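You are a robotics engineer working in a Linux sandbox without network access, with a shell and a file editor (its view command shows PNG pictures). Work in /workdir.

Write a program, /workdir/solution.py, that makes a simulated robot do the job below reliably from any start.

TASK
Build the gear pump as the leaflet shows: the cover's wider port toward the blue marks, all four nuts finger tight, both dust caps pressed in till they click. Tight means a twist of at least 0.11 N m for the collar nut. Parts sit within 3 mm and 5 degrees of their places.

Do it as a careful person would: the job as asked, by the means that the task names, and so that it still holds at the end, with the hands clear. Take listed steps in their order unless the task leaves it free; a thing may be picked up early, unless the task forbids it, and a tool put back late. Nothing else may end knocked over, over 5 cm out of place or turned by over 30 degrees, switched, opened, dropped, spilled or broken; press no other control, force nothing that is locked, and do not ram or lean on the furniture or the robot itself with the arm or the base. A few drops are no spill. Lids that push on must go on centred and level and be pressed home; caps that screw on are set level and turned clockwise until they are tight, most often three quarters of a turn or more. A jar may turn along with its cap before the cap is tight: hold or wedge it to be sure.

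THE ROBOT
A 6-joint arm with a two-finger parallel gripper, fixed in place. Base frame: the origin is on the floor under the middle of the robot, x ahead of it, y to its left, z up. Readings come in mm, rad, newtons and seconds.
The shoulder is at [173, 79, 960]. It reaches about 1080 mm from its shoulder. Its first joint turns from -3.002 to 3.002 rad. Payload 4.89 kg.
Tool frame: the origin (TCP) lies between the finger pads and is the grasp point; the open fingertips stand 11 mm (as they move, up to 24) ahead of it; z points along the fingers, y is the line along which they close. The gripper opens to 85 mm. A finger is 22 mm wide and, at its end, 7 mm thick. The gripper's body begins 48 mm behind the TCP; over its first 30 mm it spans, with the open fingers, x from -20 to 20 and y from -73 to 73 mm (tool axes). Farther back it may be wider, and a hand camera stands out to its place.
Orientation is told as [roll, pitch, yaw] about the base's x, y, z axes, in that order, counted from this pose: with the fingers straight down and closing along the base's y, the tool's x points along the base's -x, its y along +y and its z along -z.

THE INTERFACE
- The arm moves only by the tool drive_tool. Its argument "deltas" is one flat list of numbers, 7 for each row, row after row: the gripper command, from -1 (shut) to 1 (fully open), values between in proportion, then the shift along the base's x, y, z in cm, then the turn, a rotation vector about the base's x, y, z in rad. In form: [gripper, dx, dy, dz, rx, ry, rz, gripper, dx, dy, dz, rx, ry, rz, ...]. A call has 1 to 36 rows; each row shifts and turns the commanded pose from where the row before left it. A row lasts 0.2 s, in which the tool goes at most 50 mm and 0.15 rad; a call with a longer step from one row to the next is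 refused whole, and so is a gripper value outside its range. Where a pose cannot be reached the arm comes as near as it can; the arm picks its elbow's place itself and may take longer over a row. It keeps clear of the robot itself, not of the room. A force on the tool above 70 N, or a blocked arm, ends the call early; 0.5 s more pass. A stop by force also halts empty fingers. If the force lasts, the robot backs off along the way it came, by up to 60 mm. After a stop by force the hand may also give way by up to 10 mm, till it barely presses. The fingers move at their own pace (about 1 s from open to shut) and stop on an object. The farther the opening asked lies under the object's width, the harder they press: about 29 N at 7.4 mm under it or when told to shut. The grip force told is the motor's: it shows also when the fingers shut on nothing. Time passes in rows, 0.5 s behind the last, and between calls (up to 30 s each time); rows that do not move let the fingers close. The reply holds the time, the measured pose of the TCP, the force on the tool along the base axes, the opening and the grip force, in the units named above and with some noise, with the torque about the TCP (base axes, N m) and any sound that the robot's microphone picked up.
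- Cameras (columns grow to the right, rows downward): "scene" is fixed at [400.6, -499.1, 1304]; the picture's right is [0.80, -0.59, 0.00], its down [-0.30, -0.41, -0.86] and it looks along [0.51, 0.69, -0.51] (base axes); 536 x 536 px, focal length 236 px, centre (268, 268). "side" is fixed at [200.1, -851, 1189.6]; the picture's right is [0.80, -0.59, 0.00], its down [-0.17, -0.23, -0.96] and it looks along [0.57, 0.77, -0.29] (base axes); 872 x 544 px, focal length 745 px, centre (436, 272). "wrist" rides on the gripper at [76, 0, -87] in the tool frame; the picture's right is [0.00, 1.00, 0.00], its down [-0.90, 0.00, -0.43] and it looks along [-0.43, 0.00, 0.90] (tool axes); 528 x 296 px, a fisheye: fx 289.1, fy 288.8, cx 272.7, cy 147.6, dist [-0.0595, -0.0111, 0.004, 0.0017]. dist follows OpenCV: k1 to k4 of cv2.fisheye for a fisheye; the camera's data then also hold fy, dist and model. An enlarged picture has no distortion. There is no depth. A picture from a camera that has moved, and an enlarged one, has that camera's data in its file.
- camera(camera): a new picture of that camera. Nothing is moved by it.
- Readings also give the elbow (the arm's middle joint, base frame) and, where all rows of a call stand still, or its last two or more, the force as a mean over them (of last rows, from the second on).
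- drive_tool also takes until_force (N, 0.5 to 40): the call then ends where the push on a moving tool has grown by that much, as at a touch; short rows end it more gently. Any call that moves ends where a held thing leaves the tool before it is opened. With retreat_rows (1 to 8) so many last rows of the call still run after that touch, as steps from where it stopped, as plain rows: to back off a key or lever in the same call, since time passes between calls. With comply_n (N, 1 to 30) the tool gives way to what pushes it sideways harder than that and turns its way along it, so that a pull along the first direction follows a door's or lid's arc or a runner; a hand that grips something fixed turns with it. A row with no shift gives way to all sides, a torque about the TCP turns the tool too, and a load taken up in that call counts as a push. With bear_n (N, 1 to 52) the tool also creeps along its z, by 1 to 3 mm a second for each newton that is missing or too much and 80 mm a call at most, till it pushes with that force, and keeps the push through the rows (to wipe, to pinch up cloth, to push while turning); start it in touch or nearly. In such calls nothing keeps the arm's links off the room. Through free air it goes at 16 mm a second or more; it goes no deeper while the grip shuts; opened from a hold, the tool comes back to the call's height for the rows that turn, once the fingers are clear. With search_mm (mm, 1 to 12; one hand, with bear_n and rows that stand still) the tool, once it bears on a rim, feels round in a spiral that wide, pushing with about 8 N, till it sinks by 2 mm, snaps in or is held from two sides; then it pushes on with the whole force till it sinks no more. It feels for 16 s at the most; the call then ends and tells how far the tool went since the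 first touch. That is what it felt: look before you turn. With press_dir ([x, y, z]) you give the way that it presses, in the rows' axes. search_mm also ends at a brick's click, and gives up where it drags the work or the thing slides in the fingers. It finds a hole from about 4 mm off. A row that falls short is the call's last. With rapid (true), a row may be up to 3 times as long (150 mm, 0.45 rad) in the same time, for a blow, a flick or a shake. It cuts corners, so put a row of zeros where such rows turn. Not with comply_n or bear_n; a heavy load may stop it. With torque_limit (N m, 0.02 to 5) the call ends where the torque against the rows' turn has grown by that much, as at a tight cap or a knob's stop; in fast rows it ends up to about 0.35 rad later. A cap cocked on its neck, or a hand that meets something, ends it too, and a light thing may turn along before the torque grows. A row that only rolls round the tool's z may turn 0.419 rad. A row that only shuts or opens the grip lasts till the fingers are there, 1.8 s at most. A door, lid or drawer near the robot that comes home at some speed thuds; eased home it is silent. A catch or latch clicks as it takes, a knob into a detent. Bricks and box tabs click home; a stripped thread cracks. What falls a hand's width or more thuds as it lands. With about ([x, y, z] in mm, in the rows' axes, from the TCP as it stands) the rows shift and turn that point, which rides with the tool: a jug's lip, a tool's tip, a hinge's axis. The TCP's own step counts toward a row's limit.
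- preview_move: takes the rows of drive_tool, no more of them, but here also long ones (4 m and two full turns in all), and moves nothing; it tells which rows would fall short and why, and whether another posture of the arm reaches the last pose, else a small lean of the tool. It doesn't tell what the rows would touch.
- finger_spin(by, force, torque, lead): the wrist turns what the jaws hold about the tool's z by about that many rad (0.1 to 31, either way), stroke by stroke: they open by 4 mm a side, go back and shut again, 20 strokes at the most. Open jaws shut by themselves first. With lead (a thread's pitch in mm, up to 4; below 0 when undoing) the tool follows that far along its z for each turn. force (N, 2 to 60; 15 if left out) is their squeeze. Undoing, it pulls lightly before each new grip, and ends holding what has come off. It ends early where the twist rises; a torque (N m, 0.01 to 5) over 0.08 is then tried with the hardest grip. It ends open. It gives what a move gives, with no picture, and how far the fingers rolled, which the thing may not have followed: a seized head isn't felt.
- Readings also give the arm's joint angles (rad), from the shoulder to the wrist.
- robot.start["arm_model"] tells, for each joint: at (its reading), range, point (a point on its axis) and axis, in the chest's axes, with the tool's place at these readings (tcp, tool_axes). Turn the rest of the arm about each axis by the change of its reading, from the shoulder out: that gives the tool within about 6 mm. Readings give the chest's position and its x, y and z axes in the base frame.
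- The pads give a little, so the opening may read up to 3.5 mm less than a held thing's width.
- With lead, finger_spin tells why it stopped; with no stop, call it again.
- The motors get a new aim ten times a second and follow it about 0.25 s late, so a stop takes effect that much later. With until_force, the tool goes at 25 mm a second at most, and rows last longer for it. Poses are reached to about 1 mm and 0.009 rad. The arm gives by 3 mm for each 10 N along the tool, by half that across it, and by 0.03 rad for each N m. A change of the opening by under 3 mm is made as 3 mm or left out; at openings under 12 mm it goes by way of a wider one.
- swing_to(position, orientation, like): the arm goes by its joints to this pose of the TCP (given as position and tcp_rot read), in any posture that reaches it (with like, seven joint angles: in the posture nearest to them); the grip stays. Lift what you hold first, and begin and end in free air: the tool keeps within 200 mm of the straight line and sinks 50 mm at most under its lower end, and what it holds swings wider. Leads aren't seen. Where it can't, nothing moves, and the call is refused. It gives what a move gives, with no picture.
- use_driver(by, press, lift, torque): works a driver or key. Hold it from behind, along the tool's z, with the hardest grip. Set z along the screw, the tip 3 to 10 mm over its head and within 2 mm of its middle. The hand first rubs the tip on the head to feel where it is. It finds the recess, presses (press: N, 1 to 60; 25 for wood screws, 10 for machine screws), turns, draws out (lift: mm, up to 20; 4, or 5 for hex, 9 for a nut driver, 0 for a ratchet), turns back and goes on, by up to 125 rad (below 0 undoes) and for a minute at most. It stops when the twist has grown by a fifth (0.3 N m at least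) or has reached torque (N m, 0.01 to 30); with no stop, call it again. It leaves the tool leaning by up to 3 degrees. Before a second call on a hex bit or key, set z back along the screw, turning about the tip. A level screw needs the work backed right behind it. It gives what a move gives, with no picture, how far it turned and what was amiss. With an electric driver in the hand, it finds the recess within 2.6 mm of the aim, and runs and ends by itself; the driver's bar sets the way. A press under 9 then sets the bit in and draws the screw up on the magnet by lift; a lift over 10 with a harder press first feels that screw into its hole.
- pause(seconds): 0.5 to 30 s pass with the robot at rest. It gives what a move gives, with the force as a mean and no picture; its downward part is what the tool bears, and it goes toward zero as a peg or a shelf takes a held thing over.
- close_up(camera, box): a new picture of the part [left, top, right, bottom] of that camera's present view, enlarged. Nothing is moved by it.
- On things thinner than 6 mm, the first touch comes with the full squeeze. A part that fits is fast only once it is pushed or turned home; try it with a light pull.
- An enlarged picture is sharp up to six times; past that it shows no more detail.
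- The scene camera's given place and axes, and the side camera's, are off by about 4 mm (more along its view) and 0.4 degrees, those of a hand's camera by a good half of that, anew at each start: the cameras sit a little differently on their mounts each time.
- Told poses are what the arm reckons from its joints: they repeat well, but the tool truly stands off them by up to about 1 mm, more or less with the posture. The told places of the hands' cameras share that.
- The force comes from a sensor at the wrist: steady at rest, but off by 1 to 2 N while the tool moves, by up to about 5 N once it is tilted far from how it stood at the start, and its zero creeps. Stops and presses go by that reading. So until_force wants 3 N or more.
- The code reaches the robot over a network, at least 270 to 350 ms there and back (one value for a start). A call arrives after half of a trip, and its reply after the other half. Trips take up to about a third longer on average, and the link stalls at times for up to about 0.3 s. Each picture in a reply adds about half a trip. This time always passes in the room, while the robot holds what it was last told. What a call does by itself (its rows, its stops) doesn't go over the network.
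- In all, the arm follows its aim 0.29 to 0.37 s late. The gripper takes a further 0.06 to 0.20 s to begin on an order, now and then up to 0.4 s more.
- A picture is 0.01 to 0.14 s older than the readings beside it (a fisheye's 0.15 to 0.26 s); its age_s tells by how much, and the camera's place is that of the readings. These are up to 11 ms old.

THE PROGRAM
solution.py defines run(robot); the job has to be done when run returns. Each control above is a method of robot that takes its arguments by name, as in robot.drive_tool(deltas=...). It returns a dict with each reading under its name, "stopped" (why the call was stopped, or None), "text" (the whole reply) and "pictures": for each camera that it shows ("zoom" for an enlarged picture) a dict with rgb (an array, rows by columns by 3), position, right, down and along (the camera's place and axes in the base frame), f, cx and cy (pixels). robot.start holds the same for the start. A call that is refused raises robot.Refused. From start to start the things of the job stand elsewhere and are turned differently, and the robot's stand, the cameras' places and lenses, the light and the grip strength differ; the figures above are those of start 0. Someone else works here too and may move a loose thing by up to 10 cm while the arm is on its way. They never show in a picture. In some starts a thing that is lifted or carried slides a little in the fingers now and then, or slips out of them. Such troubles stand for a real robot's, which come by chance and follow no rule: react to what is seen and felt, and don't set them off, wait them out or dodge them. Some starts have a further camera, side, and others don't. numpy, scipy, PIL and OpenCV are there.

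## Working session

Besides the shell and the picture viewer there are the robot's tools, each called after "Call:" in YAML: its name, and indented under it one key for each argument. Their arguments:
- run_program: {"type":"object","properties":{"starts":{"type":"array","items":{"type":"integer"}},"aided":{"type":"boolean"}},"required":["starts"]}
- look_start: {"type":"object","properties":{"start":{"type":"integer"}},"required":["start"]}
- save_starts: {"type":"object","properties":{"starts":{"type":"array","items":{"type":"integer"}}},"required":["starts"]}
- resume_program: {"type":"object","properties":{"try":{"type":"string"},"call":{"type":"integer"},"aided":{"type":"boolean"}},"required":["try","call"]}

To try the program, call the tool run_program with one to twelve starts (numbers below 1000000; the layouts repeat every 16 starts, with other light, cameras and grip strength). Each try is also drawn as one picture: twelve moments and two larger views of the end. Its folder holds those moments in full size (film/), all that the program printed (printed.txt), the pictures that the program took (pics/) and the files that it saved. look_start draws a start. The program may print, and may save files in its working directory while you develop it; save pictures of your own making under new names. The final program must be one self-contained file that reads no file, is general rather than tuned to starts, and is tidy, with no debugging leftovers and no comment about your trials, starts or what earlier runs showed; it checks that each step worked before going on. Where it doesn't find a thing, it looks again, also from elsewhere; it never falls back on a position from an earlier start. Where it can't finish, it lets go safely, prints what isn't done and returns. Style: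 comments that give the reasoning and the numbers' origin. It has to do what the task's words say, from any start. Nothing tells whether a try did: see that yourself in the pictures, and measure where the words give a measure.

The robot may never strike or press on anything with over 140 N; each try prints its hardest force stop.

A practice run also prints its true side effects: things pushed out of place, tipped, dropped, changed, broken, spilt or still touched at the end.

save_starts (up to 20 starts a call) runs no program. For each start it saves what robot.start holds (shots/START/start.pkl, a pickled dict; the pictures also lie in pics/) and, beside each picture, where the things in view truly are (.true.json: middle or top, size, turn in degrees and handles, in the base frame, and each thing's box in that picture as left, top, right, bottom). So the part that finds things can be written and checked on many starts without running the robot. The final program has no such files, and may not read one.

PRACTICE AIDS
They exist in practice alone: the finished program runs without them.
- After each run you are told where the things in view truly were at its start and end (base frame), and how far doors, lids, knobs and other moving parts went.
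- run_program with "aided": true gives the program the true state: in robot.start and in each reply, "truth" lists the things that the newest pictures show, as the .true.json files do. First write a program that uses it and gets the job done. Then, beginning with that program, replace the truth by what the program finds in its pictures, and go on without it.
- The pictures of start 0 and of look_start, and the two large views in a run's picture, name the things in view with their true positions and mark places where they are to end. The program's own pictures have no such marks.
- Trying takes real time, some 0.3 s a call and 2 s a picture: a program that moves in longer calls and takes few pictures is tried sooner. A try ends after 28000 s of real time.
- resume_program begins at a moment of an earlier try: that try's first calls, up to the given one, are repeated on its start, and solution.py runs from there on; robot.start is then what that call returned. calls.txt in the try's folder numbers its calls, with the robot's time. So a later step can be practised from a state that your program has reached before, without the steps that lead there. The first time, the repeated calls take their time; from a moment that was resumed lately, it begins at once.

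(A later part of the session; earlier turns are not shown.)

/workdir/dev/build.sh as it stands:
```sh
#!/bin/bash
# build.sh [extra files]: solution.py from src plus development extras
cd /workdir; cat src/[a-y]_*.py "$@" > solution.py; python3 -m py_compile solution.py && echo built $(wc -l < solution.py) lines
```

```bash
cd /workdir && cat src/i_build.py src/z_run.py; cat dev/x_dbg.py dev/e9.py dev/inj.py dev/tv.sh
```

```text
# ------------------------------------------------------------------------------------- the pump

# The leaflet's steps: the part, and the place of its foot in the pump's frame.
STEPS = [(PIN, DOWEL, 0, -14.2), (PIN, -DOWEL, 0, -14.2), (DRIVE, BORE, 0, -32.7), (IDLER, -BORE, 0, -12.7),
         (THICK, 0, 0, 0), (CENTRE, 0, 0, 20), (NARROW, BORE, 0, 30), (NARROW, -BORE, 0, 30), (THIN, 0, 0, 30),
         (COVER, 0, 0, 40), *[(NUT, x, y, 63.7) for x, y in STUDS],
         (BLUE_CAP, WIDE_PORT, 0, 55.2), (RED_CAP, NARROW_PORT, 0, 55.2)]
# How far over its seat a part rests until it is screwed or pressed home.
PERCH = {NUT: 7.5, BLUE_CAP: 1.7, RED_CAP: 1.7}
PITCH = 1.25  # of the M8 studs
TIGHT = 0.2  # N m: the 0.11 asked for, with room for the sensor's drift and the thread's own drag


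class Builder(Handler):
    """Follows the leaflet, and finds its way back to it after a trouble."""

    def wanted(self):
        kinds = [step[0] for step in STEPS[len(self.built):]]
        return {step[0]: kinds.count(step[0]) for step in STEPS}

    def locate(self, kind):
        """The nearest loose part of that kind, as it is seen from close by."""
        for thing in sorted(self.loose, key=lambda t: (t.kind is not kind, length(t.middle - self.arm.foot))):
            if thing.kind in alike(kind):
                thing = self.look(thing)
                if thing.kind is kind:
                    return thing
        raise Trouble(f"no {kind.name} is to be seen")

    def seat(self, kind, place):
        """Where the part is to sit; a gear so turned that it meshes with its mate."""
        yaw = 0.0
        if kind is NARROW:  # taken across its teeth, each of the pair turns the hand by a quarter of a tooth
            yaw = TOOTH / 4
        if kind is IDLER or (kind is NARROW and self.built[-1].kind is NARROW):
            yaw = TOOTH / 2 - heading((inverse(self.fixture.frame) @ self.built[-1].frame)[:3, 0])
        return self.fixture.frame @ pose(place, turn(Z * yaw))

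    def on_seat(self, kind, seat, views, heights):
        """The part as it best fits the pictures at one of these heights over its seat, at any turn."""
        turns = (0,) if kind in PLATES else yaws(kind, "standing", 1.6)
        spread = [0.3, 0.3, 1.5, 0.01, 0.01, 0.005 if kind in PLATES else 0.08 * bool(kind.period)]
        found = [fit(kind.shape, seat @ pose(Z * height, turn(Z * yaw)), views, spread, self.solids())
                 for height in heights for yaw in turns]
        frame, support = max(found, key=lambda item: item[1])
        return Thing(kind, frame, support=support)

    def confirm(self, kind, seat, heights):
        """The part, which the hand has just left, as it is seen on the pump."""
        view = self.arm.picture(carry(seat, kind.shape.middle), kind.shape.radius + 10)
        thing = self.on_seat(kind, seat, [view], heights)
        if thing.support < 0.55 or not -2 < thing.frame[2, 3] - seat[2, 3] < max(heights) + 2:
            raise Trouble(f"the {kind.name} is not seen on its seat", thing)
        return thing

    def insert(self, target):
        """Lower the held part onto its seat, or as far as it goes unscrewed and unpressed."""
        arm, kind = self.arm, self.held.kind
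        rest = shifted(target, Z * PERCH.get(kind, 0))

        def short():
            if (arm.tool @ self.held.frame)[2, 3] > rest[2, 3] + 1.5:
                self.check_held()  # it may only have slid
            return (arm.tool @ self.held.frame)[2, 3] - rest[2, 3] > 2

        self.bring(target, self.fixture.top + 12 - target[2, 3])
        self.lower(rest[:3, 3] - Z * 2.5, 5 if kind in PERCH else 10)
        if short() and kind.period == TOOTH:  # its teeth may stand on its mate's
            for angle in (0.16, -0.16, 0):
                turned = nudged(rest, np.r_[0, 0, 0, Z * angle], rest[:3, 3]) @ inverse(self.held.frame)
                arm.go(shifted(turned, Z * (arm.tool[2, 3] - turned[2, 3])), swing=0.04, rest=2, bear_n=6)
        if short():  # feel round for the hole
            arm.go(arm.aim, rest=2, bear_n=14, search_mm=3)
        if short():
            raise Trouble(f"the {kind.name} does not go down to its seat")

    def place(self, kind, seat):
        """Fetch the part, by way of a free spot if it cannot be built in as it lies, and set it in."""
        for _ in range(6):
            thing = self.locate(kind)
            plan = thing.rest == "standing" and self.plan(thing, upright_grips(kind), likes(kind, seat))
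            if plan and self.sticks():
                self.take(plan)
                self.insert(plan.target)
                if kind is NUT:  # start the thread while the fingers still hold the nut level
                    self.arm.spin(by=8, lead=PITCH, torque=TIGHT)
                self.let_go(35)
                return self.confirm(kind, plan.target, np.arange(PERCH.get(kind, 0), -1, -2.5))
            self.shift(thing)
        raise Trouble(f"the {kind.name} does not come to stand where it can be taken")

    def screw_down(self, nut, seat):
        """Turn a nut that is on its stud until it is tight on the cover."""
        grip = upright_grips(NUT)[0]
        for _ in range(4):
            frames = likes(NUT, shifted(seat, Z * (nut.frame[2, 3] - seat[2, 3])) @ pose(
                axes=turn(Z * heading((inverse(seat) @ nut.frame)[:3, 0]))))
            source = min(frames, key=lambda frame: length(turn_vector(frame @ grip.frame @ inverse(self.arm.aim))))
            self.reach_round(nut, source, grip, 4)
            # The thread takes six turns, and a call ends after a minute, in which it makes under three.
            tight = any(self.arm.spin(by=31, lead=PITCH, torque=TIGHT) for _ in range(3))
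            self.let_go(35)
            nut = self.confirm(NUT, seat, (0, 2.5, 5, 7.5))
            if tight and nut.frame[2, 3] < seat[2, 3] + 1.5:
                return nut
        raise Trouble("a nut does not come down tight on the cover")

    def press_home(self, cap, seat):
        """Press on a cap with the shut fingers until it clicks."""
        arm, tips = self.arm, pose(Z * fingertip(0))
        top = carry(seat, Z * cap.shape.height)
        self.travel(pose(top + Z * (15 + tips[2, 3]), hand_axes(heading(arm.aim[:3, 1]) - np.pi / 2)), opening=0)
        arm.heard.clear()
        free = arm.force[2]
        # The arm gives about 0.5 mm to the newton.  Push fits take 45 N at the most.
        for push in range(2, 34, 2):
            self.move(self.aimed(tips, top - Z * push), stride=3, rest=2)
            if arm.heard or arm.force[2] - free > 50:
                break
        self.move(shifted(arm.aim, -Z * 2), rest=2)
        left = (arm.tool @ tips)[2, 3] - top[2]
        self.move(self.aimed(tips, top + Z * 35), stride=10, rest=1)
        # With no click under 50 N, it is home only if it clicked as it was set in.
        if not arm.heard and left > 0.7:
            raise Trouble(f"the {cap.kind.name} does not click; it stands {left:.1f} mm proud")
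        return self.confirm(cap.kind, seat, (0,))

    def take_stock(self, kind, seat, troubles):
        """Look for what is missing after a trouble.  Returns the part if it has come to rest on its seat."""
        def missing(kind):
            return sum(thing.kind is kind for thing in self.loose) < self.wanted()[kind]

        lost = self.get_clear() or troubles[-1].thing
        if troubles[-1].thing in self.loose:
            self.loose.remove(troubles[-1].thing)
        place = lost.middle if lost else self.arm.tool[:3, 3]
        if length((place - seat[:3, 3])[:2]) < 60:
            guess = Thing(kind, seat)
            first = self.view_of(guess)
            thing = self.on_seat(kind, seat, [first, self.view_of(guess, first)], np.arange(0, 16, 2.5))
            if thing.support > 0.55 and -2 < thing.frame[2, 3] - seat[2, 3] < PERCH.get(kind, 0) + 2:
                return thing
        if len(troubles) % 4 == 0:  # more than that one part may be off
            self.survey(self.wanted())
        if lost and missing(lost.kind) and self.seek(lost.kind, place, 170):
            return None
        if missing(kind) and not self.seek(kind, self.fixture.middle, 600):
            self.survey(self.wanted())
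        return None

    def do_step(self, kind, place, troubles):
        """One step of the leaflet; after a trouble with it, first take stock."""
        seat, self.setbacks = self.seat(kind, place), len(troubles)
        thing = (troubles and self.take_stock(kind, seat, troubles)) or self.place(kind, seat)
        if kind is NUT:
            thing = self.screw_down(thing, seat)
        if kind in CAPS:
            thing = self.press_home(thing, seat)
        self.built.append(thing)

    def build(self):
        for _ in range(3):
            try:
                self.survey(self.wanted())
                break
            except Trouble as trouble:
                print(f"Looking again: {trouble}.")
        if not self.fixture:
            raise Trouble("the fixture was not found")
        for kind, *place in STEPS:
            troubles = []
            while len(troubles) < 14:
                try:
                    if not troubles and self.built and self.built[-1].kind in PLATES:
                        self.remember_pump()
                    self.do_step(kind, place, troubles)
                    break
                except (Trouble, self.robot.Refused) as trouble:
                    troubles.append(Trouble(str(trouble), getattr(trouble, "thing", None)))
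                    print(f"Trouble with the {kind.name}: {trouble}.")
            else:
                raise troubles[-1]

    def retire(self):
        """End with empty fingers, well over everything."""
        try:
            self.get_clear()
        except Trouble:
            self.arm.go(self.arm.aim, opening=self.arm.opening + 7, rest=2)
        self.arm.go(*self.within_reach([shifted(self.arm.aim, Z * max(0, BENCH + 260 - self.arm.aim[2, 3]))]))


def run(robot):
    builder = Builder(robot)
    try:
        builder.build()
        print("The pump is built: the nuts are tight and the caps are home.")
    except (Trouble, robot.Refused) as trouble:
        left = ", ".join(step[0].name for step in STEPS[len(builder.built):])
        print(f"Stopped: {trouble}.  Not built in: {left}.")
    builder.retire()
import pickle,time,collections,traceback
np.set_printoptions(suppress=True,precision=2,linewidth=170)
OUT=[]; FITS=[]; TR=open('trace.txt','w'); CALLS=[0]
def tr(*a): print(*a,file=TR,flush=True)
_zoom=Arm.zoom
def _zoom2(self,box):
    v=_zoom(self,box); v.index=len(OUT)
    p=dict(v.picture); p['rgb']=cv2.imencode('.png',v.rgb)[1]
    OUT.append(dict(pic=p,tool=self.tool,mount=self.mount,w=self.opening,t=self.reply['time_s'],call=CALLS[0])); return v
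Arm.zoom=_zoom2
def dump(**kw): pickle.dump(dict(views=OUT,fits=FITS,**kw),open('out.pkl','wb'))
def extra(r): return [l for l in r['text'].split('\n') if l.split(':')[0] not in ('time_s','position','tcp_rot','ft_force','wrist_torque','gripper_width','gripper_force','joint angles','elbow','chest position','chest axes',"joints allow a turn about the tool's z of")]
class Spy:
    def __init__(s,robot): s.r=robot; s.start=robot.start; s.Refused=robot.Refused; s.arm=None
    def __getattr__(s,name):
        f=getattr(s.r,name)
        def g(**k):
            CALLS[0]+=1; r=f(**k)
            if name not in ('close_up','camera'):
                a=s.arm; T=pose(r['position'],Rotation.from_euler('xyz',r['tcp_rot']).as_matrix()@FINGERS_DOWN)
                opts={x:y for x,y in k.items() if x!='deltas'}
                tr('  #%d t%.0f'%(CALLS[0],r['time_s']),name[:6],len(k.get('deltas',[]))//7,opts or '','p',T[:3,3].round(1),'d',(T[:3,3]-a.aim[:3,3]).round(1),'r',(1000*turn_vector(T@inverse(a.aim))).round().astype(int),'F',np.round(r['ft_force'],1),'T',np.round(r['wrist_torque'],2),'w',r['gripper_width'],r['gripper_force'],(r['stopped'] or '')[:50],[l for l in extra(r) if not l.startswith(('mean f','stopped'))] or '')
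            return r
        return g
_fit=fit
def fit(shape,frame,views,spread,solids=(),*a,**k):
    import sys
    who=sys._getframe(1).f_code.co_name
    f,s=_fit(shape,frame,views,spread,solids,*a,**k)
    if who not in ('recognise','calibrate','<listcomp>','on_seat','fitted'):
        R=views[0].tool[:3,:3]; name=[q.name for q in KINDS if q.shape is shape][0]
        FITS.append(dict(who=who,kind=name,prior=frame,frame=f,view=views[0].index,support=s,solids=[(t.kind.name,t.frame) for t in solids]))
        tr(' fit%d'%(len(FITS)-1),who,name,'s %.2f'%s,'d(tool)',(R.T@(carry(f,shape.middle)-carry(frame,shape.middle))).round(2),'r',(1000*R.T@turn_vector(f@inverse(frame))).round().astype(int))
    return f,s
_rec=recognise
def recognise(kind,rest,frame,views,reach,solids):
    import sys
    t=_rec(kind,rest,frame,views,reach,solids)
    if sys._getframe(1).f_code.co_name=='<genexpr>':
        FITS.append(dict(who='look',kind=kind.name,prior=frame,frame=t.frame,view=views[0].index,support=t.support,solids=[(q.kind.name,q.frame) for q in solids]))
        tr(' fit%d'%(len(FITS)-1),'look',kind.name,rest,'s %.2f'%t.support,'like %.2f'%likeness(t,views,solids),'at',t.middle.round(1),'d',(t.middle-carry(frame,kind.shape.middle)).round(1))
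    return t
_os=Builder.on_seat
def _os2(self,kind,seat,views,heights):
    t=_os(self,kind,seat,views,heights)
    FITS.append(dict(who='on_seat',kind=kind.name,prior=seat,frame=t.frame,view=views[0].index,support=t.support,solids=[(q.kind.name,q.frame) for q in self.solids()]))
    tr(' fit%d'%(len(FITS)-1),'on_seat',kind.name,'s %.2f'%t.support,'d',(inverse(seat)@t.frame)[:3,3].round(1),'r',(1000*turn_vector(inverse(seat)@t.frame)).round().astype(int))
    return t
Builder.on_seat=_os2
_plan=Handler.plan
def _plan2(self,thing,grips,targets):
    t0=time.process_time(); p=_plan(self,thing,grips,targets)
    tr(' plan',thing.kind.name,'%.1fs'%(time.process_time()-t0),p and ('cost %.1f gap %.1f w %.1f z'%(p.grip.cost,p.gap,p.grip.width),p.grip.frame[:3,2].round(2).tolist(),'swivel %.2f %.2f'%(self.arm.kinematics.swivel(p.source@p.grip.frame),self.arm.kinematics.swivel(p.target@p.grip.frame)),'to',p.target[:3,3].round().tolist()))
    return p
Handler.plan=_plan2
ALL=collections.Counter({PIN:2,DRIVE:1,IDLER:1,THICK:1,THIN:1,CENTRE:1,COVER:1,NARROW:2,NUT:4,BLUE_CAP:1,RED_CAP:1})
KINDS=[*ALL,RACK,FIXTURE]
def pack(ts): return [(t.kind.name,t.frame,t.rest,t.support) for t in ts]
def state(c): return dict(mount=c.arm.mount,fixture=c.fixture and c.fixture.frame,rack=c.rack and c.rack.frame,clutter=c.clutter,bench=c.bench,loose=pack(c.loose),built=pack(c.built),call=CALLS[0])
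def spied(robot):
    s=Spy(robot); c=Builder(s); s.arm=c.arm; return c
def restore(c,st,start):
    K={k.name:k for k in KINDS}
    c.arm.mount=st['mount']; c.fixture=Thing(FIXTURE,st['fixture']); c.rack=Thing(RACK,st['rack']); c.clutter=st['clutter']; c.bench=st['bench']
    c.loose=[Thing(K[a],*b) for a,*b in st['loose']]; c.built=[Thing(K[a],*b) for a,*b in st['built']]
def resumed(robot,run,call):
    o=pickle.load(open('/workdir/runs/%s/out.pkl'%run,'rb')); st=[s for s in o['states'] if s['call']==call][-1]
    now=robot.start; s=Spy(robot); s.start=o['start']; c=Builder(s); s.arm=c.arm; restore(c,st,o['start']); CALLS[0]=call
    c.arm.read(now); c.arm.aim=c.arm.tool; c.arm.asked=c.arm.opening
    if 'held' in st:
        k=STEPS[len(c.built)][0]; c.held=Thing(k,st['held']); c.arm.asked=max(0,k.width-8)
    return c,st
STATES=[]
_do=Builder.do_step
def _do2(self,kind,place,trouble):
    if trouble: tr('TROUBLE',trouble[-1])
    else: STATES.append(state(self))
    tr('STEP',len(self.built),kind.name)
    return _do(self,kind,place,trouble)
Builder.do_step=_do2
_survey=Cell.survey
def _survey2(self,w):
    tr('SURVEY'); _survey(self,w); have=collections.Counter(t.kind for t in self.loose)
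    m=[k.name for k in collections.Counter(w)-have]; tr('SURVEYED missing',m)
    if m or self.surveys>1: print(' survey',self.surveys,'missing',m)
Cell.survey=_survey2
_seek=Cell.seek
def _seek2(self,kind,p,reach):
    tr('SEEK',kind.name,p,reach); n=len(OUT); t0=time.process_time()
    SEEKS.append(dict(kind=kind.name,place=p,reach=reach,first=n,now=[(id(t),t.kind.name,t.frame) for t in self.solids()],memory=[(v.index,[(id(t),t.kind.name,t.frame) for t in ts]) for v,ts in self.memory],state=state(self))); KEEP.extend(self.solids())
    r=_seek(self,kind,p,reach); SEEKS[-1]['last']=len(OUT); t=self.loose[-1]
    SEEKS[-1]['found']=r and (t.frame,t.rest,t.edges)
    tr('SOUGHT%d'%(len(SEEKS)-1),'%.0fs'%(time.process_time()-t0),r and (t.rest,t.middle.round().tolist(),'z',t.frame[:3,2].round(2).tolist(),round(float(t.support),2)))
    if not r or t.rest=='askew': print('  seek%d'%(len(SEEKS)-1),kind.name,r and ((inverse(self.fixture.frame)@np.r_[t.middle,1])[:3].round().tolist(),'up %.2f'%t.frame[2,2],round(float(t.support),2)))
    return r
Cell.seek=_seek2; SEEKS=[]; KEEP=[]
for _n in ('plan_any','plan_push'):
    def _mk(n,f):
        def g(self,thing):
            t0=time.process_time(); p=f(self,thing)
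            tr(' '+n,thing.kind.name,'%.1fs'%(time.process_time()-t0),p and (('cost %.1f gap %.1f w %.1f z'%(p.grip.cost,p.gap,p.grip.width),(p.source@p.grip.frame)[:3,2].round(2).tolist()) if n=='plan_any' else (p[0][:3,3].round().tolist(),p[0][:3,2].round(2).tolist(),(p[1]-p[0])[:3,3].round().tolist())))
            if n=='plan_push': print('  push',thing.kind.name,bool(p))
            return p
        return g
    setattr(Handler,_n,_mk(_n,getattr(Handler,_n)))
def finish(c):
    t0=time.process_time()
    try:
        c.build(); print('BUILT')
    except Trouble as e: print('STOPPED',e,len(c.built))
    except Exception: traceback.print_exc(); print('CRASH',traceback.format_exc()[-600:])
    try: c.retire()
    finally: dump(start=c.robot.start,states=STATES,seeks=SEEKS,**state(c))
    print(' '.join('%.1f/%.2f'%((inverse(c.fixture.frame)@t.frame)[2,3]-s[3],t.support) for t,s in zip(c.built,STEPS)),'cpu %.0f'%(time.process_time()-t0))
def run(robot): finish(spied(robot))
INJ=dict(p=0.55,seen=None,mode=None,rows=0,steps=collections.Counter(),rng=None)
_spied=spied
def spied(robot):
    c=_spied(robot); real=robot.drive_tool
    INJ['rng']=rng=np.random.default_rng(int(np.asarray(robot.start['pictures']['wrist']['rgb']).sum())%100000)
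    class R:
        start=robot.start; Refused=robot.Refused
        def __getattr__(s,n): return getattr(robot,n)
        def drive_tool(s,deltas,**k):
            if not (c.held and c.arm.holds): return real(deltas=deltas,**k)
            if INJ['seen'] is not c.held:
                INJ['seen']=c.held; INJ['rows']=0; INJ['mode']=None; n=len(c.built)
                if rng.random()<INJ['p']*(0.15 if INJ['steps'][n] else 1)*(0.5 if c.held.kind is NUT else 1):
                    INJ['mode']=('rows',rng.integers(4,22)) if rng.random()<0.3 else ('near',rng.uniform(25,100))
            rows=np.array(deltas).reshape(-1,7); P=c.arm.tool[:3,3]+10*np.cumsum(rows[:,1:4],0)
            if INJ['mode'] and not (k and rows[:,3].sum()<=0):
                hit=(INJ['rows']+np.arange(len(rows))>=INJ['mode'][1]) if INJ['mode'][0]=='rows' else (length((P-c.fixture.middle)[:,:2])<INJ['mode'][1])&(length(rows[:,1:3])>0.1)
                if hit.any():
                    i=min(int(hit.argmax()),32); rows=np.vstack([rows,np.zeros((3,7))])[:i+3].copy(); rows[i:,0]=min(1,2*(c.arm.opening+12)/85-1); rows[i+2:,1:]=0
                    INJ['mode']=None; INJ['steps'][len(c.built)]+=1
                    r=dict(real(deltas=rows.ravel().tolist())); r['stopped']='INJ'; return r
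            INJ['rows']+=len(rows)
            return real(deltas=deltas,**k)
    c.robot.r=R(); return c
#!/bin/bash
# tv.sh RUN : short trace
grep -v '^  #' /workdir/runs/$1*/trace.txt | grep -v ' fitted ' | awk '/^SEEK/{s=1;print;next} /^SOUGHT/{s=0} !s{print}' | cut -c1-170
```

```bash
cd /workdir && dev/build.sh dev/x_dbg.py dev/e9.py
```

```text
built 2029 lines
```

Call:
run_program:
  starts: [86,94,81,82]

```text
start 86: the program ran to its end; ended at 1716 s after 407 calls; force stops 0; side effects: none; picture: runs/022_start86/film.png
truly, at the start (base frame, mm): dowel pin middle [860.0, -284.0, 775.0], turned -99.0 degrees; dowel pin middle [854.0, -326.0, 775.0], turned -99.0 degrees; drive gear middle [774.0, -292.0, 779.0], turned -72.0 degrees; idler gear middle [868.0, -237.0, 795.0], turned -99.0 degrees; thick gear housing middle [925.0, 310.0, 750.0], turned -5.0 degrees; centre plate middle [794.0, 342.0, 745.0], turned -103.0 degrees; narrow gear middle [669.0, -159.0, 745.0], turned 39.0 degrees; narrow gear middle [791.0, -155.0, 745.0], turned -110.0 degrees; thin gear housing middle [700.0, 209.0, 745.0], turned -157.0 degrees; pump cover middle [987.0, 416.0, 752.0], turned 79.0 degrees; collar nut middle [813.0, 146.0, 748.0], turned -22.0 degrees; collar nut middle [773.0, 83.0, 748.0], turned 64.0 degrees; collar nut middle [769.0, 11.0, 748.0], turned 97.0 degrees; collar nut middle [836.0, -85.0, 748.0], turned 119.0 degrees; inlet dust cap middle [667.0, -380.0, 751.0], turned 2.0 degrees; outlet dust cap middle [946.0, -127.0, 749.0], turned -169.0 degrees
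truly, at the end (base frame, mm): dowel pin middle [880.0, 86.0, 803.0], turned -72.0 degrees; dowel pin middle [880.0, 14.0, 803.0], turned -74.0 degrees; drive gear middle [880.0, 63.0, 793.0], turned 54.0 degrees; idler gear middle [880.0, 37.0, 803.0], turned -180.0 degrees; thick gear housing middle [880.0, 50.0, 796.0], turned 90.0 degrees; centre plate middle [881.0, 50.0, 811.0], turned -90.0 degrees; narrow gear middle [880.0, 62.0, 821.0], turned 135.0 degrees; narrow gear middle [880.0, 37.0, 821.0], turned -9.0 degrees; thin gear housing middle [881.0, 50.0, 821.0], turned -90.0 degrees; pump cover middle [880.0, 50.0, 838.0], turned -90.0 degrees; collar nut middle [900.0, 84.0, 858.0], turned 47.0 degrees; collar nut middle [900.0, 16.0, 858.0], turned 119.0 degrees; collar nut middle [860.0, 84.0, 858.0], turned 173.0 degrees; collar nut middle [860.0, 16.0, 858.0], turned -127.0 degrees; inlet dust cap middle [880.0, 63.0, 854.0], turned 122.0 degrees; outlet dust cap middle [880.0, 36.0, 854.0], turned 0.0 degrees
BUILT
0.2/0.83 0.9/0.81 0.4/0.86 0.8/0.85 0.2/0.90 -0.2/0.89 -0.3/0.93 -0.3/0.89 -0.1/0.92 0.1/0.85 -0.1/0.99 0.7/1.00 0.8/0.98 1.0/0.99 0.2/0.92 0.4/0.92 cpu 147

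start 94: the program ran to its end; ended at 2861 s after 792 calls; force stops 0; side effects: none; picture: runs/022_start94/film.png
truly, at the start (base frame, mm): dowel pin middle [773.0, -338.0, 775.0], turned -98.0 degrees; dowel pin middle [768.0, -379.0, 775.0], turned -98.0 degrees; drive gear middle [952.0, -29.0, 755.0], turned 78.0 degrees; idler gear middle [780.0, -290.0, 795.0], turned -98.0 degrees; thick gear housing middle [898.0, 169.0, 750.0], turned 143.0 degrees; centre plate middle [747.0, 382.0, 745.0], turned -150.0 degrees; narrow gear middle [752.0, -26.0, 745.0], turned -167.0 degrees; narrow gear middle [660.0, 55.0, 745.0], turned 43.0 degrees; thin gear housing middle [670.0, 131.0, 745.0], turned -14.0 degrees; pump cover middle [1017.0, 287.0, 752.0], turned 78.0 degrees; collar nut middle [854.0, -154.0, 748.0], turned 135.0 degrees; collar nut middle [687.0, -140.0, 748.0], turned 151.0 degrees; collar nut middle [673.0, -95.0, 748.0], turned -34.0 degrees; collar nut middle [748.0, 76.0, 748.0], turned -157.0 degrees; inlet dust cap middle [652.0, -13.0, 751.0], turned 91.0 degrees; outlet dust cap middle [766.0, -82.0, 749.0], turned -37.0 degrees
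truly, at the end (base frame, mm): dowel pin middle [830.0, 36.0, 802.0], turned -68.0 degrees; dowel pin middle [830.0, -36.0, 802.0], turned -71.0 degrees; drive gear middle [830.0, 13.0, 794.0], turned 90.0 degrees; idler gear middle [830.0, -12.0, 803.0], turned -180.0 degrees; thick gear housing middle [830.0, 0.0, 796.0], turned -90.0 degrees; centre plate middle [830.0, 0.0, 811.0], turned -90.0 degrees; narrow gear middle [830.0, -12.0, 821.0], turned 169.0 degrees; narrow gear middle [830.0, 13.0, 821.0], turned 136.0 degrees; thin gear housing middle [830.0, 0.0, 821.0], turned 90.0 degrees; pump cover middle [831.0, 1.0, 838.0], turned -90.0 degrees; collar nut middle [810.0, -34.0, 858.0], turned 45.0 degrees; collar nut middle [850.0, -34.0, 858.0], turned 53.0 degrees; collar nut middle [810.0, 34.0, 858.0], turned 51.0 degrees; collar nut middle [850.0, 34.0, 858.0], turned -138.0 degrees; inlet dust cap middle [831.0, 14.0, 854.0], turned 1.0 degrees; outlet dust cap middle [831.0, -13.0, 854.0], turned 101.0 degrees
Trouble with the narrow gear: a move ended early: stopped in row 10: the held thing left the tool; the commanded pose is now the measured one.
Trouble with the thin housing: a move ended early: stopped in row 13: the held thing left the tool; the commanded pose is now the measured one.
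  seek1 thin housing ([84.0, 86.0, -31.0], 'up 0.91', 0.66)
Trouble with the thin housing: the fingers closed to 50.9 mm, not on the thin housing.
  seek2 thin housing ([80.0, 83.0, -30.0], 'up 0.91', 0.67)
Trouble with the thin housing: the fingers closed to 50.2 mm, not on the thin housing.
  seek3 thin housing ([76.0, 82.0, -29.0], 'up 0.93', 0.67)
Trouble with the thin housing: a move ended early: stopped in row 22: the held thing left the tool; the commanded pose is now the measured one.
  push cover True
  push cover True
Trouble with the collar nut: the collar nut is not where it was.
Trouble with the red cap: a move ended early: stopped in row 7: the held thing left the tool; the commanded pose is now the measured one.
BUILT
-0.2/0.93 0.1/0.92 0.9/0.86 1.2/0.85 0.1/0.87 0.0/0.88 -0.0/0.94 -0.3/0.91 -0.6/0.81 0.3/0.82 0.3/0.99 0.7/0.99 0.1/1.00 0.6/0.99 0.9/0.89 0.6/0.72 cpu 507

start 81: the program ran to its end; ended at 1678 s after 441 calls; force stops 0; side effects: none; picture: runs/022_start81/film.png
truly, at the start (base frame, mm): dowel pin middle [827.0, -279.0, 775.0], turned -90.0 degrees; dowel pin middle [827.0, -321.0, 775.0], turned -90.0 degrees; drive gear middle [694.0, -270.0, 779.0], turned -158.0 degrees; idler gear middle [828.0, -231.0, 795.0], turned -90.0 degrees; thick gear housing middle [568.0, 76.0, 750.0], turned 4.0 degrees; centre plate middle [618.0, 273.0, 745.0], turned 60.0 degrees; narrow gear middle [544.0, 160.0, 745.0], turned -61.0 degrees; narrow gear middle [710.0, -406.0, 745.0], turned 46.0 degrees; thin gear housing middle [554.0, -124.0, 745.0], turned -113.0 degrees; pump cover middle [839.0, 307.0, 752.0], turned 133.0 degrees; collar nut middle [540.0, -342.0, 748.0], turned -165.0 degrees; collar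 nut middle [769.0, 127.0, 748.0], turned 159.0 degrees; collar nut middle [650.0, -365.0, 748.0], turned 85.0 degrees; collar nut middle [605.0, -290.0, 748.0], turned 121.0 degrees; inlet dust cap middle [539.0, -210.0, 751.0], turned -172.0 degrees; outlet dust cap middle [796.0, -91.0, 749.0], turned -68.0 degrees
truly, at the end (base frame, mm): dowel pin middle [730.0, 36.0, 803.0], turned -73.0 degrees; dowel pin middle [730.0, -36.0, 803.0], turned -74.0 degrees; drive gear middle [730.0, 13.0, 793.0], turned 127.0 degrees; idler gear middle [730.0, -13.0, 803.0], turned -180.0 degrees; thick gear housing middle [730.0, 0.0, 796.0], turned 90.0 degrees; centre plate middle [730.0, 0.0, 811.0], turned 90.0 degrees; narrow gear middle [730.0, 12.0, 821.0], turned 27.0 degrees; narrow gear middle [730.0, -13.0, 821.0], turned -9.0 degrees; thin gear housing middle [731.0, 0.0, 821.0], turned -90.0 degrees; pump cover middle [730.0, -1.0, 838.0], turned -90.0 degrees; collar nut middle [710.0, 34.0, 858.0], turned -71.0 degrees; collar nut middle [710.0, -34.0, 858.0], turned 43.0 degrees; collar nut middle [750.0, 34.0, 858.0], turned 160.0 degrees; collar nut middle [750.0, -34.0, 858.0], turned 54.0 degrees; inlet dust cap middle [730.0, 12.0, 854.0], turned 130.0 degrees; outlet dust cap middle [730.0, -15.0, 854.0], turned -180.0 degrees
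Trouble with the centre plate: the centre plate is not where it was.
Trouble with the blue cap: the blue cap is not seen on its seat.
BUILT
0.6/0.92 0.6/0.91 0.4/0.86 0.7/0.85 -0.2/0.91 -0.3/0.90 -0.2/0.93 -0.3/0.88 -0.1/0.92 -0.5/0.91 0.2/0.98 -0.2/0.99 0.2/0.99 0.5/0.98 -0.8/0.92 1.5/0.91 cpu 134

start 82: the program ran to its end; ended at 3328 s after 1237 calls; force stops 0; side effects: gp narrow0 on the floor; picture: runs/022_start82/film.png
truly, at the start (base frame, mm): dowel pin middle [834.0, -439.0, 775.0], turned -91.0 degrees; dowel pin middle [834.0, -481.0, 775.0], turned -91.0 degrees; drive gear middle [989.0, -201.0, 779.0], turned 163.0 degrees; idler gear middle [835.0, -391.0, 795.0], turned -91.0 degrees; thick gear housing middle [938.0, 241.0, 750.0], turned 122.0 degrees; centre plate middle [740.0, 174.0, 745.0], turned 1.0 degrees; narrow gear middle [689.0, -405.0, 745.0], turned 109.0 degrees; narrow gear middle [952.0, -90.0, 745.0], turned 63.0 degrees; thin gear housing middle [753.0, 29.0, 745.0], turned 178.0 degrees; pump cover middle [982.0, 42.0, 752.0], turned 47.0 degrees; collar nut middle [699.0, -519.0, 748.0], turned 134.0 degrees; collar nut middle [682.0, -86.0, 748.0], turned 131.0 degrees; collar nut middle [873.0, -213.0, 748.0], turned 169.0 degrees; collar nut middle [1050.0, -375.0, 748.0], turned 156.0 degrees; inlet dust cap middle [815.0, -106.0, 751.0], turned 65.0 degrees; outlet dust cap middle [1057.0, -225.0, 749.0], turned -57.0 degrees
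truly, at the end (base frame, mm): 
Trouble with the thick housing: a move ended early: stopped in row 10: the held thing left the tool; the commanded pose is now the measured one.
Trouble with the centre plate: the centre plate is not where it was.
Trouble with the narrow gear: the narrow gear has left the fingers.
  seek2 narrow gear False
  seek3 narrow gear False
 survey 2 missing ['narrow gear']
Trouble with the narrow gear: no narrow gear is to be seen.
  seek4 narrow gear False
 survey 3 missing ['narrow gear']
Trouble with the narrow gear: no narrow gear is to be seen.
  seek5 narrow gear False
 survey 4 missing ['narrow gear']
Trouble with the narrow gear: no narrow gear is to be seen.
  seek6 narrow gear False
 survey 5 missing ['narrow gear']
Trouble with the narrow gear: no narrow gear is to be seen.
 survey 6 missing ['narrow gear']
  seek7 narrow gear False
 survey 7 missing ['narrow gear']
Trouble with the narrow gear: no narrow gear is to be seen.
  seek8 narrow gear False
 survey 8 missing ['narrow gear']
Trouble with the narrow gear: no narrow gear is to be seen.
  seek9 narrow gear False
 survey 9 missing ['narrow gear']
Trouble with the narrow gear: no narrow gear is to be seen.
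  seek10 narrow gear False
 survey 10 missing ['narrow gear']
Trouble with the narrow gear: no narrow gear is to be seen.
 survey 11 missing ['narrow gear']
  seek11 narrow gear False
 survey 12 missing ['narrow gear']
Trouble with the narrow gear: no narrow gear is to be seen.
  seek12 narrow gear False
 survey 13 missing ['narrow gear']
Trouble with the narrow gear: no narrow gear is to be seen.
  seek13 narrow gear False
 survey 14 missing ['narrow gear']
Trouble with the narrow gear: no narrow gear is to be seen.
  seek14 narrow gear False
 survey 15 missing ['narrow gear']
Trouble with the narrow gear: no narrow gear is to be seen.
 survey 16 missing ['narrow gear']
  seek15 narrow gear False
 survey 17 missing ['narrow gear']
Trouble with the narrow gear: no narrow gear is to be seen.
  seek16 narrow gear False
 survey 18 missing ['narrow gear']
Trouble with the narrow gear: no narrow gear is to be seen.
STOPPED no narrow gear is to be seen 7
0.5/0.93 0.5/0.93 0.6/0.84 0.5/0.84 -0.0/0.91 -0.3/0.89 0.4/0.93 cpu 1026
```

```bash
cd /workdir; grep -n "STEP 7" runs/022_start82/trace.txt | head -2; awk '/^STEP 6/{s=1} s{print; n++} n>45{exit}' runs/022_start82/trace.txt | cut -c1-230
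```

```text
283:STEP 7 narrow gear
285:STEP 7 narrow gear
STEP 6 narrow gear
  #203 t574 drive_ 23  p [ 699.  -409.8  834.8] d [-0.4 -0.3  0.2] r [-3  2  2] F [ 0.7 -0.1 -0.8] T [0.03 0.09 0.  ] w 0.0 16.0  
 fit49 look narrow gear standing s 0.88 like 0.87 at [ 689.2 -403.9  744.6] d [ 0.5  0.  -0. ]
 plan narrow gear 0.8s ('cost 1.4 gap 5.0 w 28.9 z', [0.06, 0.0, -1.0], 'swivel -0.04 1.84', 'to', [880.0, -87.0, 816.0])
  #205 t578 drive_ 6  p [ 685.6 -401.1  798. ] d [ 0.4  0.  -0.2] r [ 1 -2  2] F [ 0.7 -0.2 -1.1] T [0.03 0.08 0.  ] w 38.7 0.1  
 fit50 reach_round narrow gear s 0.94 d(tool) [-0.04  0.19 -0.  ] r [0 0 4]
  #207 t580 drive_ 2  p [ 685.6 -401.2  788.2] d [ 0.3 -0.2 -0. ] r [ 1 -2  6] F [ 0.9 -0.2 -0.8] T [0.04 0.11 0.  ] w 38.7 0.0  
  #208 t582 drive_ 6 {'until_force': 4} p [ 685.3 -401.   766.7] d [0.1 0.  0.6] r [ 1 -2  6] F [ 0.9 -0.2 -0.6] T [0.02 0.09 0.02] w 38.7 0.1  
  #209 t584 drive_ 3  p [ 685.3 -401.   766.8] d [0.1 0.  0.7] r [ 1 -2 -3] F [ 1.  -0.1 -0.6] T [0.02 0.1  0.03] w 28.8 20.4  
  #210 t586 drive_ 6 {'until_force': 15} p [ 685.4 -400.8  811. ] d [ 0.2  0.2 -0.1] r [ 1 -2 -3] F [ 0.7 -0.2 -2.1] T [0.03 0.06 0.  ] w 28.8 20.9  
  #211 t595 drive_ 34  p [880.8 -91.4 900.4] d [ 0.4  0.1 -0.1] r [ 3 -5 -4] F [ 0.7 -0.3 -1.2] T [0.06 0.07 0.02] w 28.8 20.2  
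 fit51 check_held narrow gear s 0.92 d(tool) [-0.08  0.    0.06] r [ 0 -1 -2]
  #213 t596 drive_ 2  p [880.9 -91.3 900.2] d [ 0.5  0.3 -0.4] r [-4  1 -1] F [ 0.7 -0.4 -1.3] T [0.07 0.08 0.02] w 28.8 20.0  
  #214 t598 drive_ 17 {'until_force': 10} p [880.4 -91.8 879.9] d [-0.  -0.3 39.9] r [-4  3 -1] F [ 0.8  0.1 -0.8] T [-0.01  0.09  0.01] w 19.5 0.1 stopped in row 6: the held thing left the tool; th 
TROUBLE the narrow gear has left the fingers
STEP 6 narrow gear
  #215 t601 drive_ 8 {'until_force': 20} p [880.3 -91.9 910.4] d [-0.2 -0.1  0.5] r [ 0 -2  0] F [ 0.8  0.1 -1.7] T [0.01 0.13 0.02] w 19.5 0.0  ['heard: thud, thud, thud']
  #216 t606 drive_ 22  p [891.9 -87.2 910.5] d [ 0.2 -0.4  0.1] r [-2 -5 -2] F [ 0.6 -0.4 -0.9] T [ 0.05  0.07 -0.01] w 19.5 0.1  
  #218 t613 drive_ 27  p [870.7 -95.2 910.8] d [ 0.  -0.6  0.5] r [2 1 4] F [ 0.8  0.  -1.1] T [ 0.01  0.09 -0.01] w 19.5 0.1  
 fit52 on_seat narrow gear s 0.14 d [ 0.  -0.   5.6] r [  0   0 572]
SEEK narrow gear [879.56 -86.97 857.78] 170
  #220 t628 drive_ 29  p [ 621.9 -272.9 1133.1] d [-0.5 -0.2  0.2] r [ 1  0 -1] F [ 0.6 -0.3 -1.3] T [0.07 0.07 0.01] w 0.0 21.0  
  #222 t633 drive_ 13  p [ 685.8    0.5 1133.3] d [0.2 0.8 0.5] r [-1  2 -3] F [ 0.9 -0.3 -0.8] T [0.04 0.11 0.  ] w 0.0 21.5  
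  #225 t638 drive_ 13  p [ 622.7  271.8 1132.9] d [ 0.   0.2 -0.1] r [ 0  2 -2] F [ 0.6 -0.6 -1. ] T [0.1  0.07 0.01] w 0.0 21.1  
  #227 t641 drive_ 11  p [ 818.3  294.1 1140.7] d [-0.1  0.5 -0.2] r [ 1 -2  3] F [ 1.  -0.1 -1.3] T [0.01 0.1  0.  ] w 0.0 21.0  
  #229 t646 drive_ 14  p [ 873.    -1.2 1141. ] d [-0.4 -0.5 -0.1] r [2 0 1] F [ 0.9 -0.4 -0.9] T [ 0.06  0.09 -0.01] w 0.0 21.3  
  #232 t651 drive_ 14  p [ 818.3 -295.  1141.1] d [ 0.1 -0.1 -0.2] r [1 4 0] F [ 0.5 -0.2 -1.4] T [ 0.02  0.04 -0.01] w 0.0 21.1  
  #234 t656 drive_ 19  p [880.2 -94.  956.1] d [0.1 0.1 0.1] r [ 4  1 -2] F [ 0.1 -0.1 -0.9] T [0.02 0.01 0.01] w 0.0 21.4  
  #236 t660 drive_ 12  p [825.6 -38.9 932. ] d [ 0.2  0.6 -0.4] r [-4 -3 -1] F [ 0.8 -1.  -0.8] T [ 0.07  0.02 -0.02] w 0.0 20.7  
  #238 t665 drive_ 13  p [876.5 -99.6 956.6] d [-0.1  0.   0.5] r [-2 -4 -2] F [ 0.2 -0.1 -1.3] T [0.02 0.03 0.  ] w 0.0 21.5  
  #240 t669 drive_ 13  p [ 813.6 -143.8  931.6] d [-0.3  0.2 -0.2] r [4 1 2] F [ 2.3 -0.5 -0.1] T [0.06 0.3  0.09] w 0.0 21.3  
  #242 t673 drive_ 12  p [ 880.  -103.7  956.7] d [ 0.1  0.1 -0. ] r [-2  0 -2] F [ 0.1 -0.5 -0.8] T [ 0.07 -0.01 -0.01] w 0.0 21.2  
  #244 t680 drive_ 27  p [875.6 -84.6 962.3] d [ 0.2 -0.1 -0. ] r [-1 -3  0] F [ 0.5 -0.5 -1.5] T [0.08 0.06 0.  ] w 0.0 21.4  
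  #246 t685 drive_ 16  p [886.5 -98.6 970.2] d [0.1 0.2 0.2] r [ 2 -2  2] F [ 0.5 -0.2 -1.1] T [ 0.04  0.06 -0.02] w 0.0 21.3  
  #248 t690 drive_ 15  p [ 870.  -111.7  962. ] d [ 0.2 -0.1 -0.1] r [-2  4  0] F [ 0.6 -0.3 -1.1] T [ 0.04  0.07 -0.02] w 0.0 20.7  
SOUGHT2 34s False
SEEK narrow gear [879.65 -99.38 800.7 ] 600
  #250 t724 drive_ 21  p [ 484.5   -0.7 1133.9] d [-0.1  0.   0.2] r [0 1 0] F [ 1.  -0.3 -1.3] T [0.05 0.14 0.  ] w 0.0 21.3  
  #253 t729 drive_ 14  p [ 622.3 -273.3 1132.6] d [-0.1 -0.6 -0.3] r [ 0 -4  0] F [ 0.3 -0.1 -1.4] T [0.02 0.05 0.01] w 0.0 21.3  
  #256 t734 drive_ 13  p [ 685.9   -0.6 1132.7] d [ 0.3 -0.3 -0.1] r [ 0 -2  2] F [ 0.6 -0.5 -1.4] T [0.06 0.07 0.03] w 0.0 20.8  
  #259 t738 drive_ 13  p [ 622.6  272.  1132.9] d [-0.1  0.4 -0.1] r [-3  6  5] F [ 0.6 -0.6 -1. ] T [ 0.09  0.08 -0.01] w 0.0 20.9  
  #261 t742 drive_ 11  p [ 818.4  293.5 1141. ] d [ 0.  -0.1  0.1] r [3 2 3] F [ 0.8 -0.1 -1.2] T [0.02 0.09 0.  ] w 0.0 21.0  
  #263 t747 drive_ 14  p [ 873.3   -1.1 1141. ] d [-0.1 -0.4 -0.1] r [1 2 2] F [ 1.1 -0.1 -1. ] T [ 0.    0.12 -0.01] w 0.0 21.0  
  #266 t752 drive_ 14  p [ 818.4 -295.  1141.1] d [ 0.2 -0.1 -0.2] r [ 3  3 -1] F [ 0.9 -0.4 -0.9] T [ 0.05  0.11 -0.02] w 0.0 20.7  
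  #269 t757 drive_ 14  p [ 660.3 -548.8 1141.5] d [-0.   0.   0.3] r [-4  3  2] F [ 0.6 -0.3 -1. ] T [ 0.02  0.04 -0.01] w 0.0 21.0  
  #271 t764 drive_ 24  p [880.3 -94.1 956.3] d [0.2 0.  0.3] r [ 2  0 -3] F [ 0.5 -0.2 -0.7] T [0.04 0.06 0.02] w 0.0 21.1  
```

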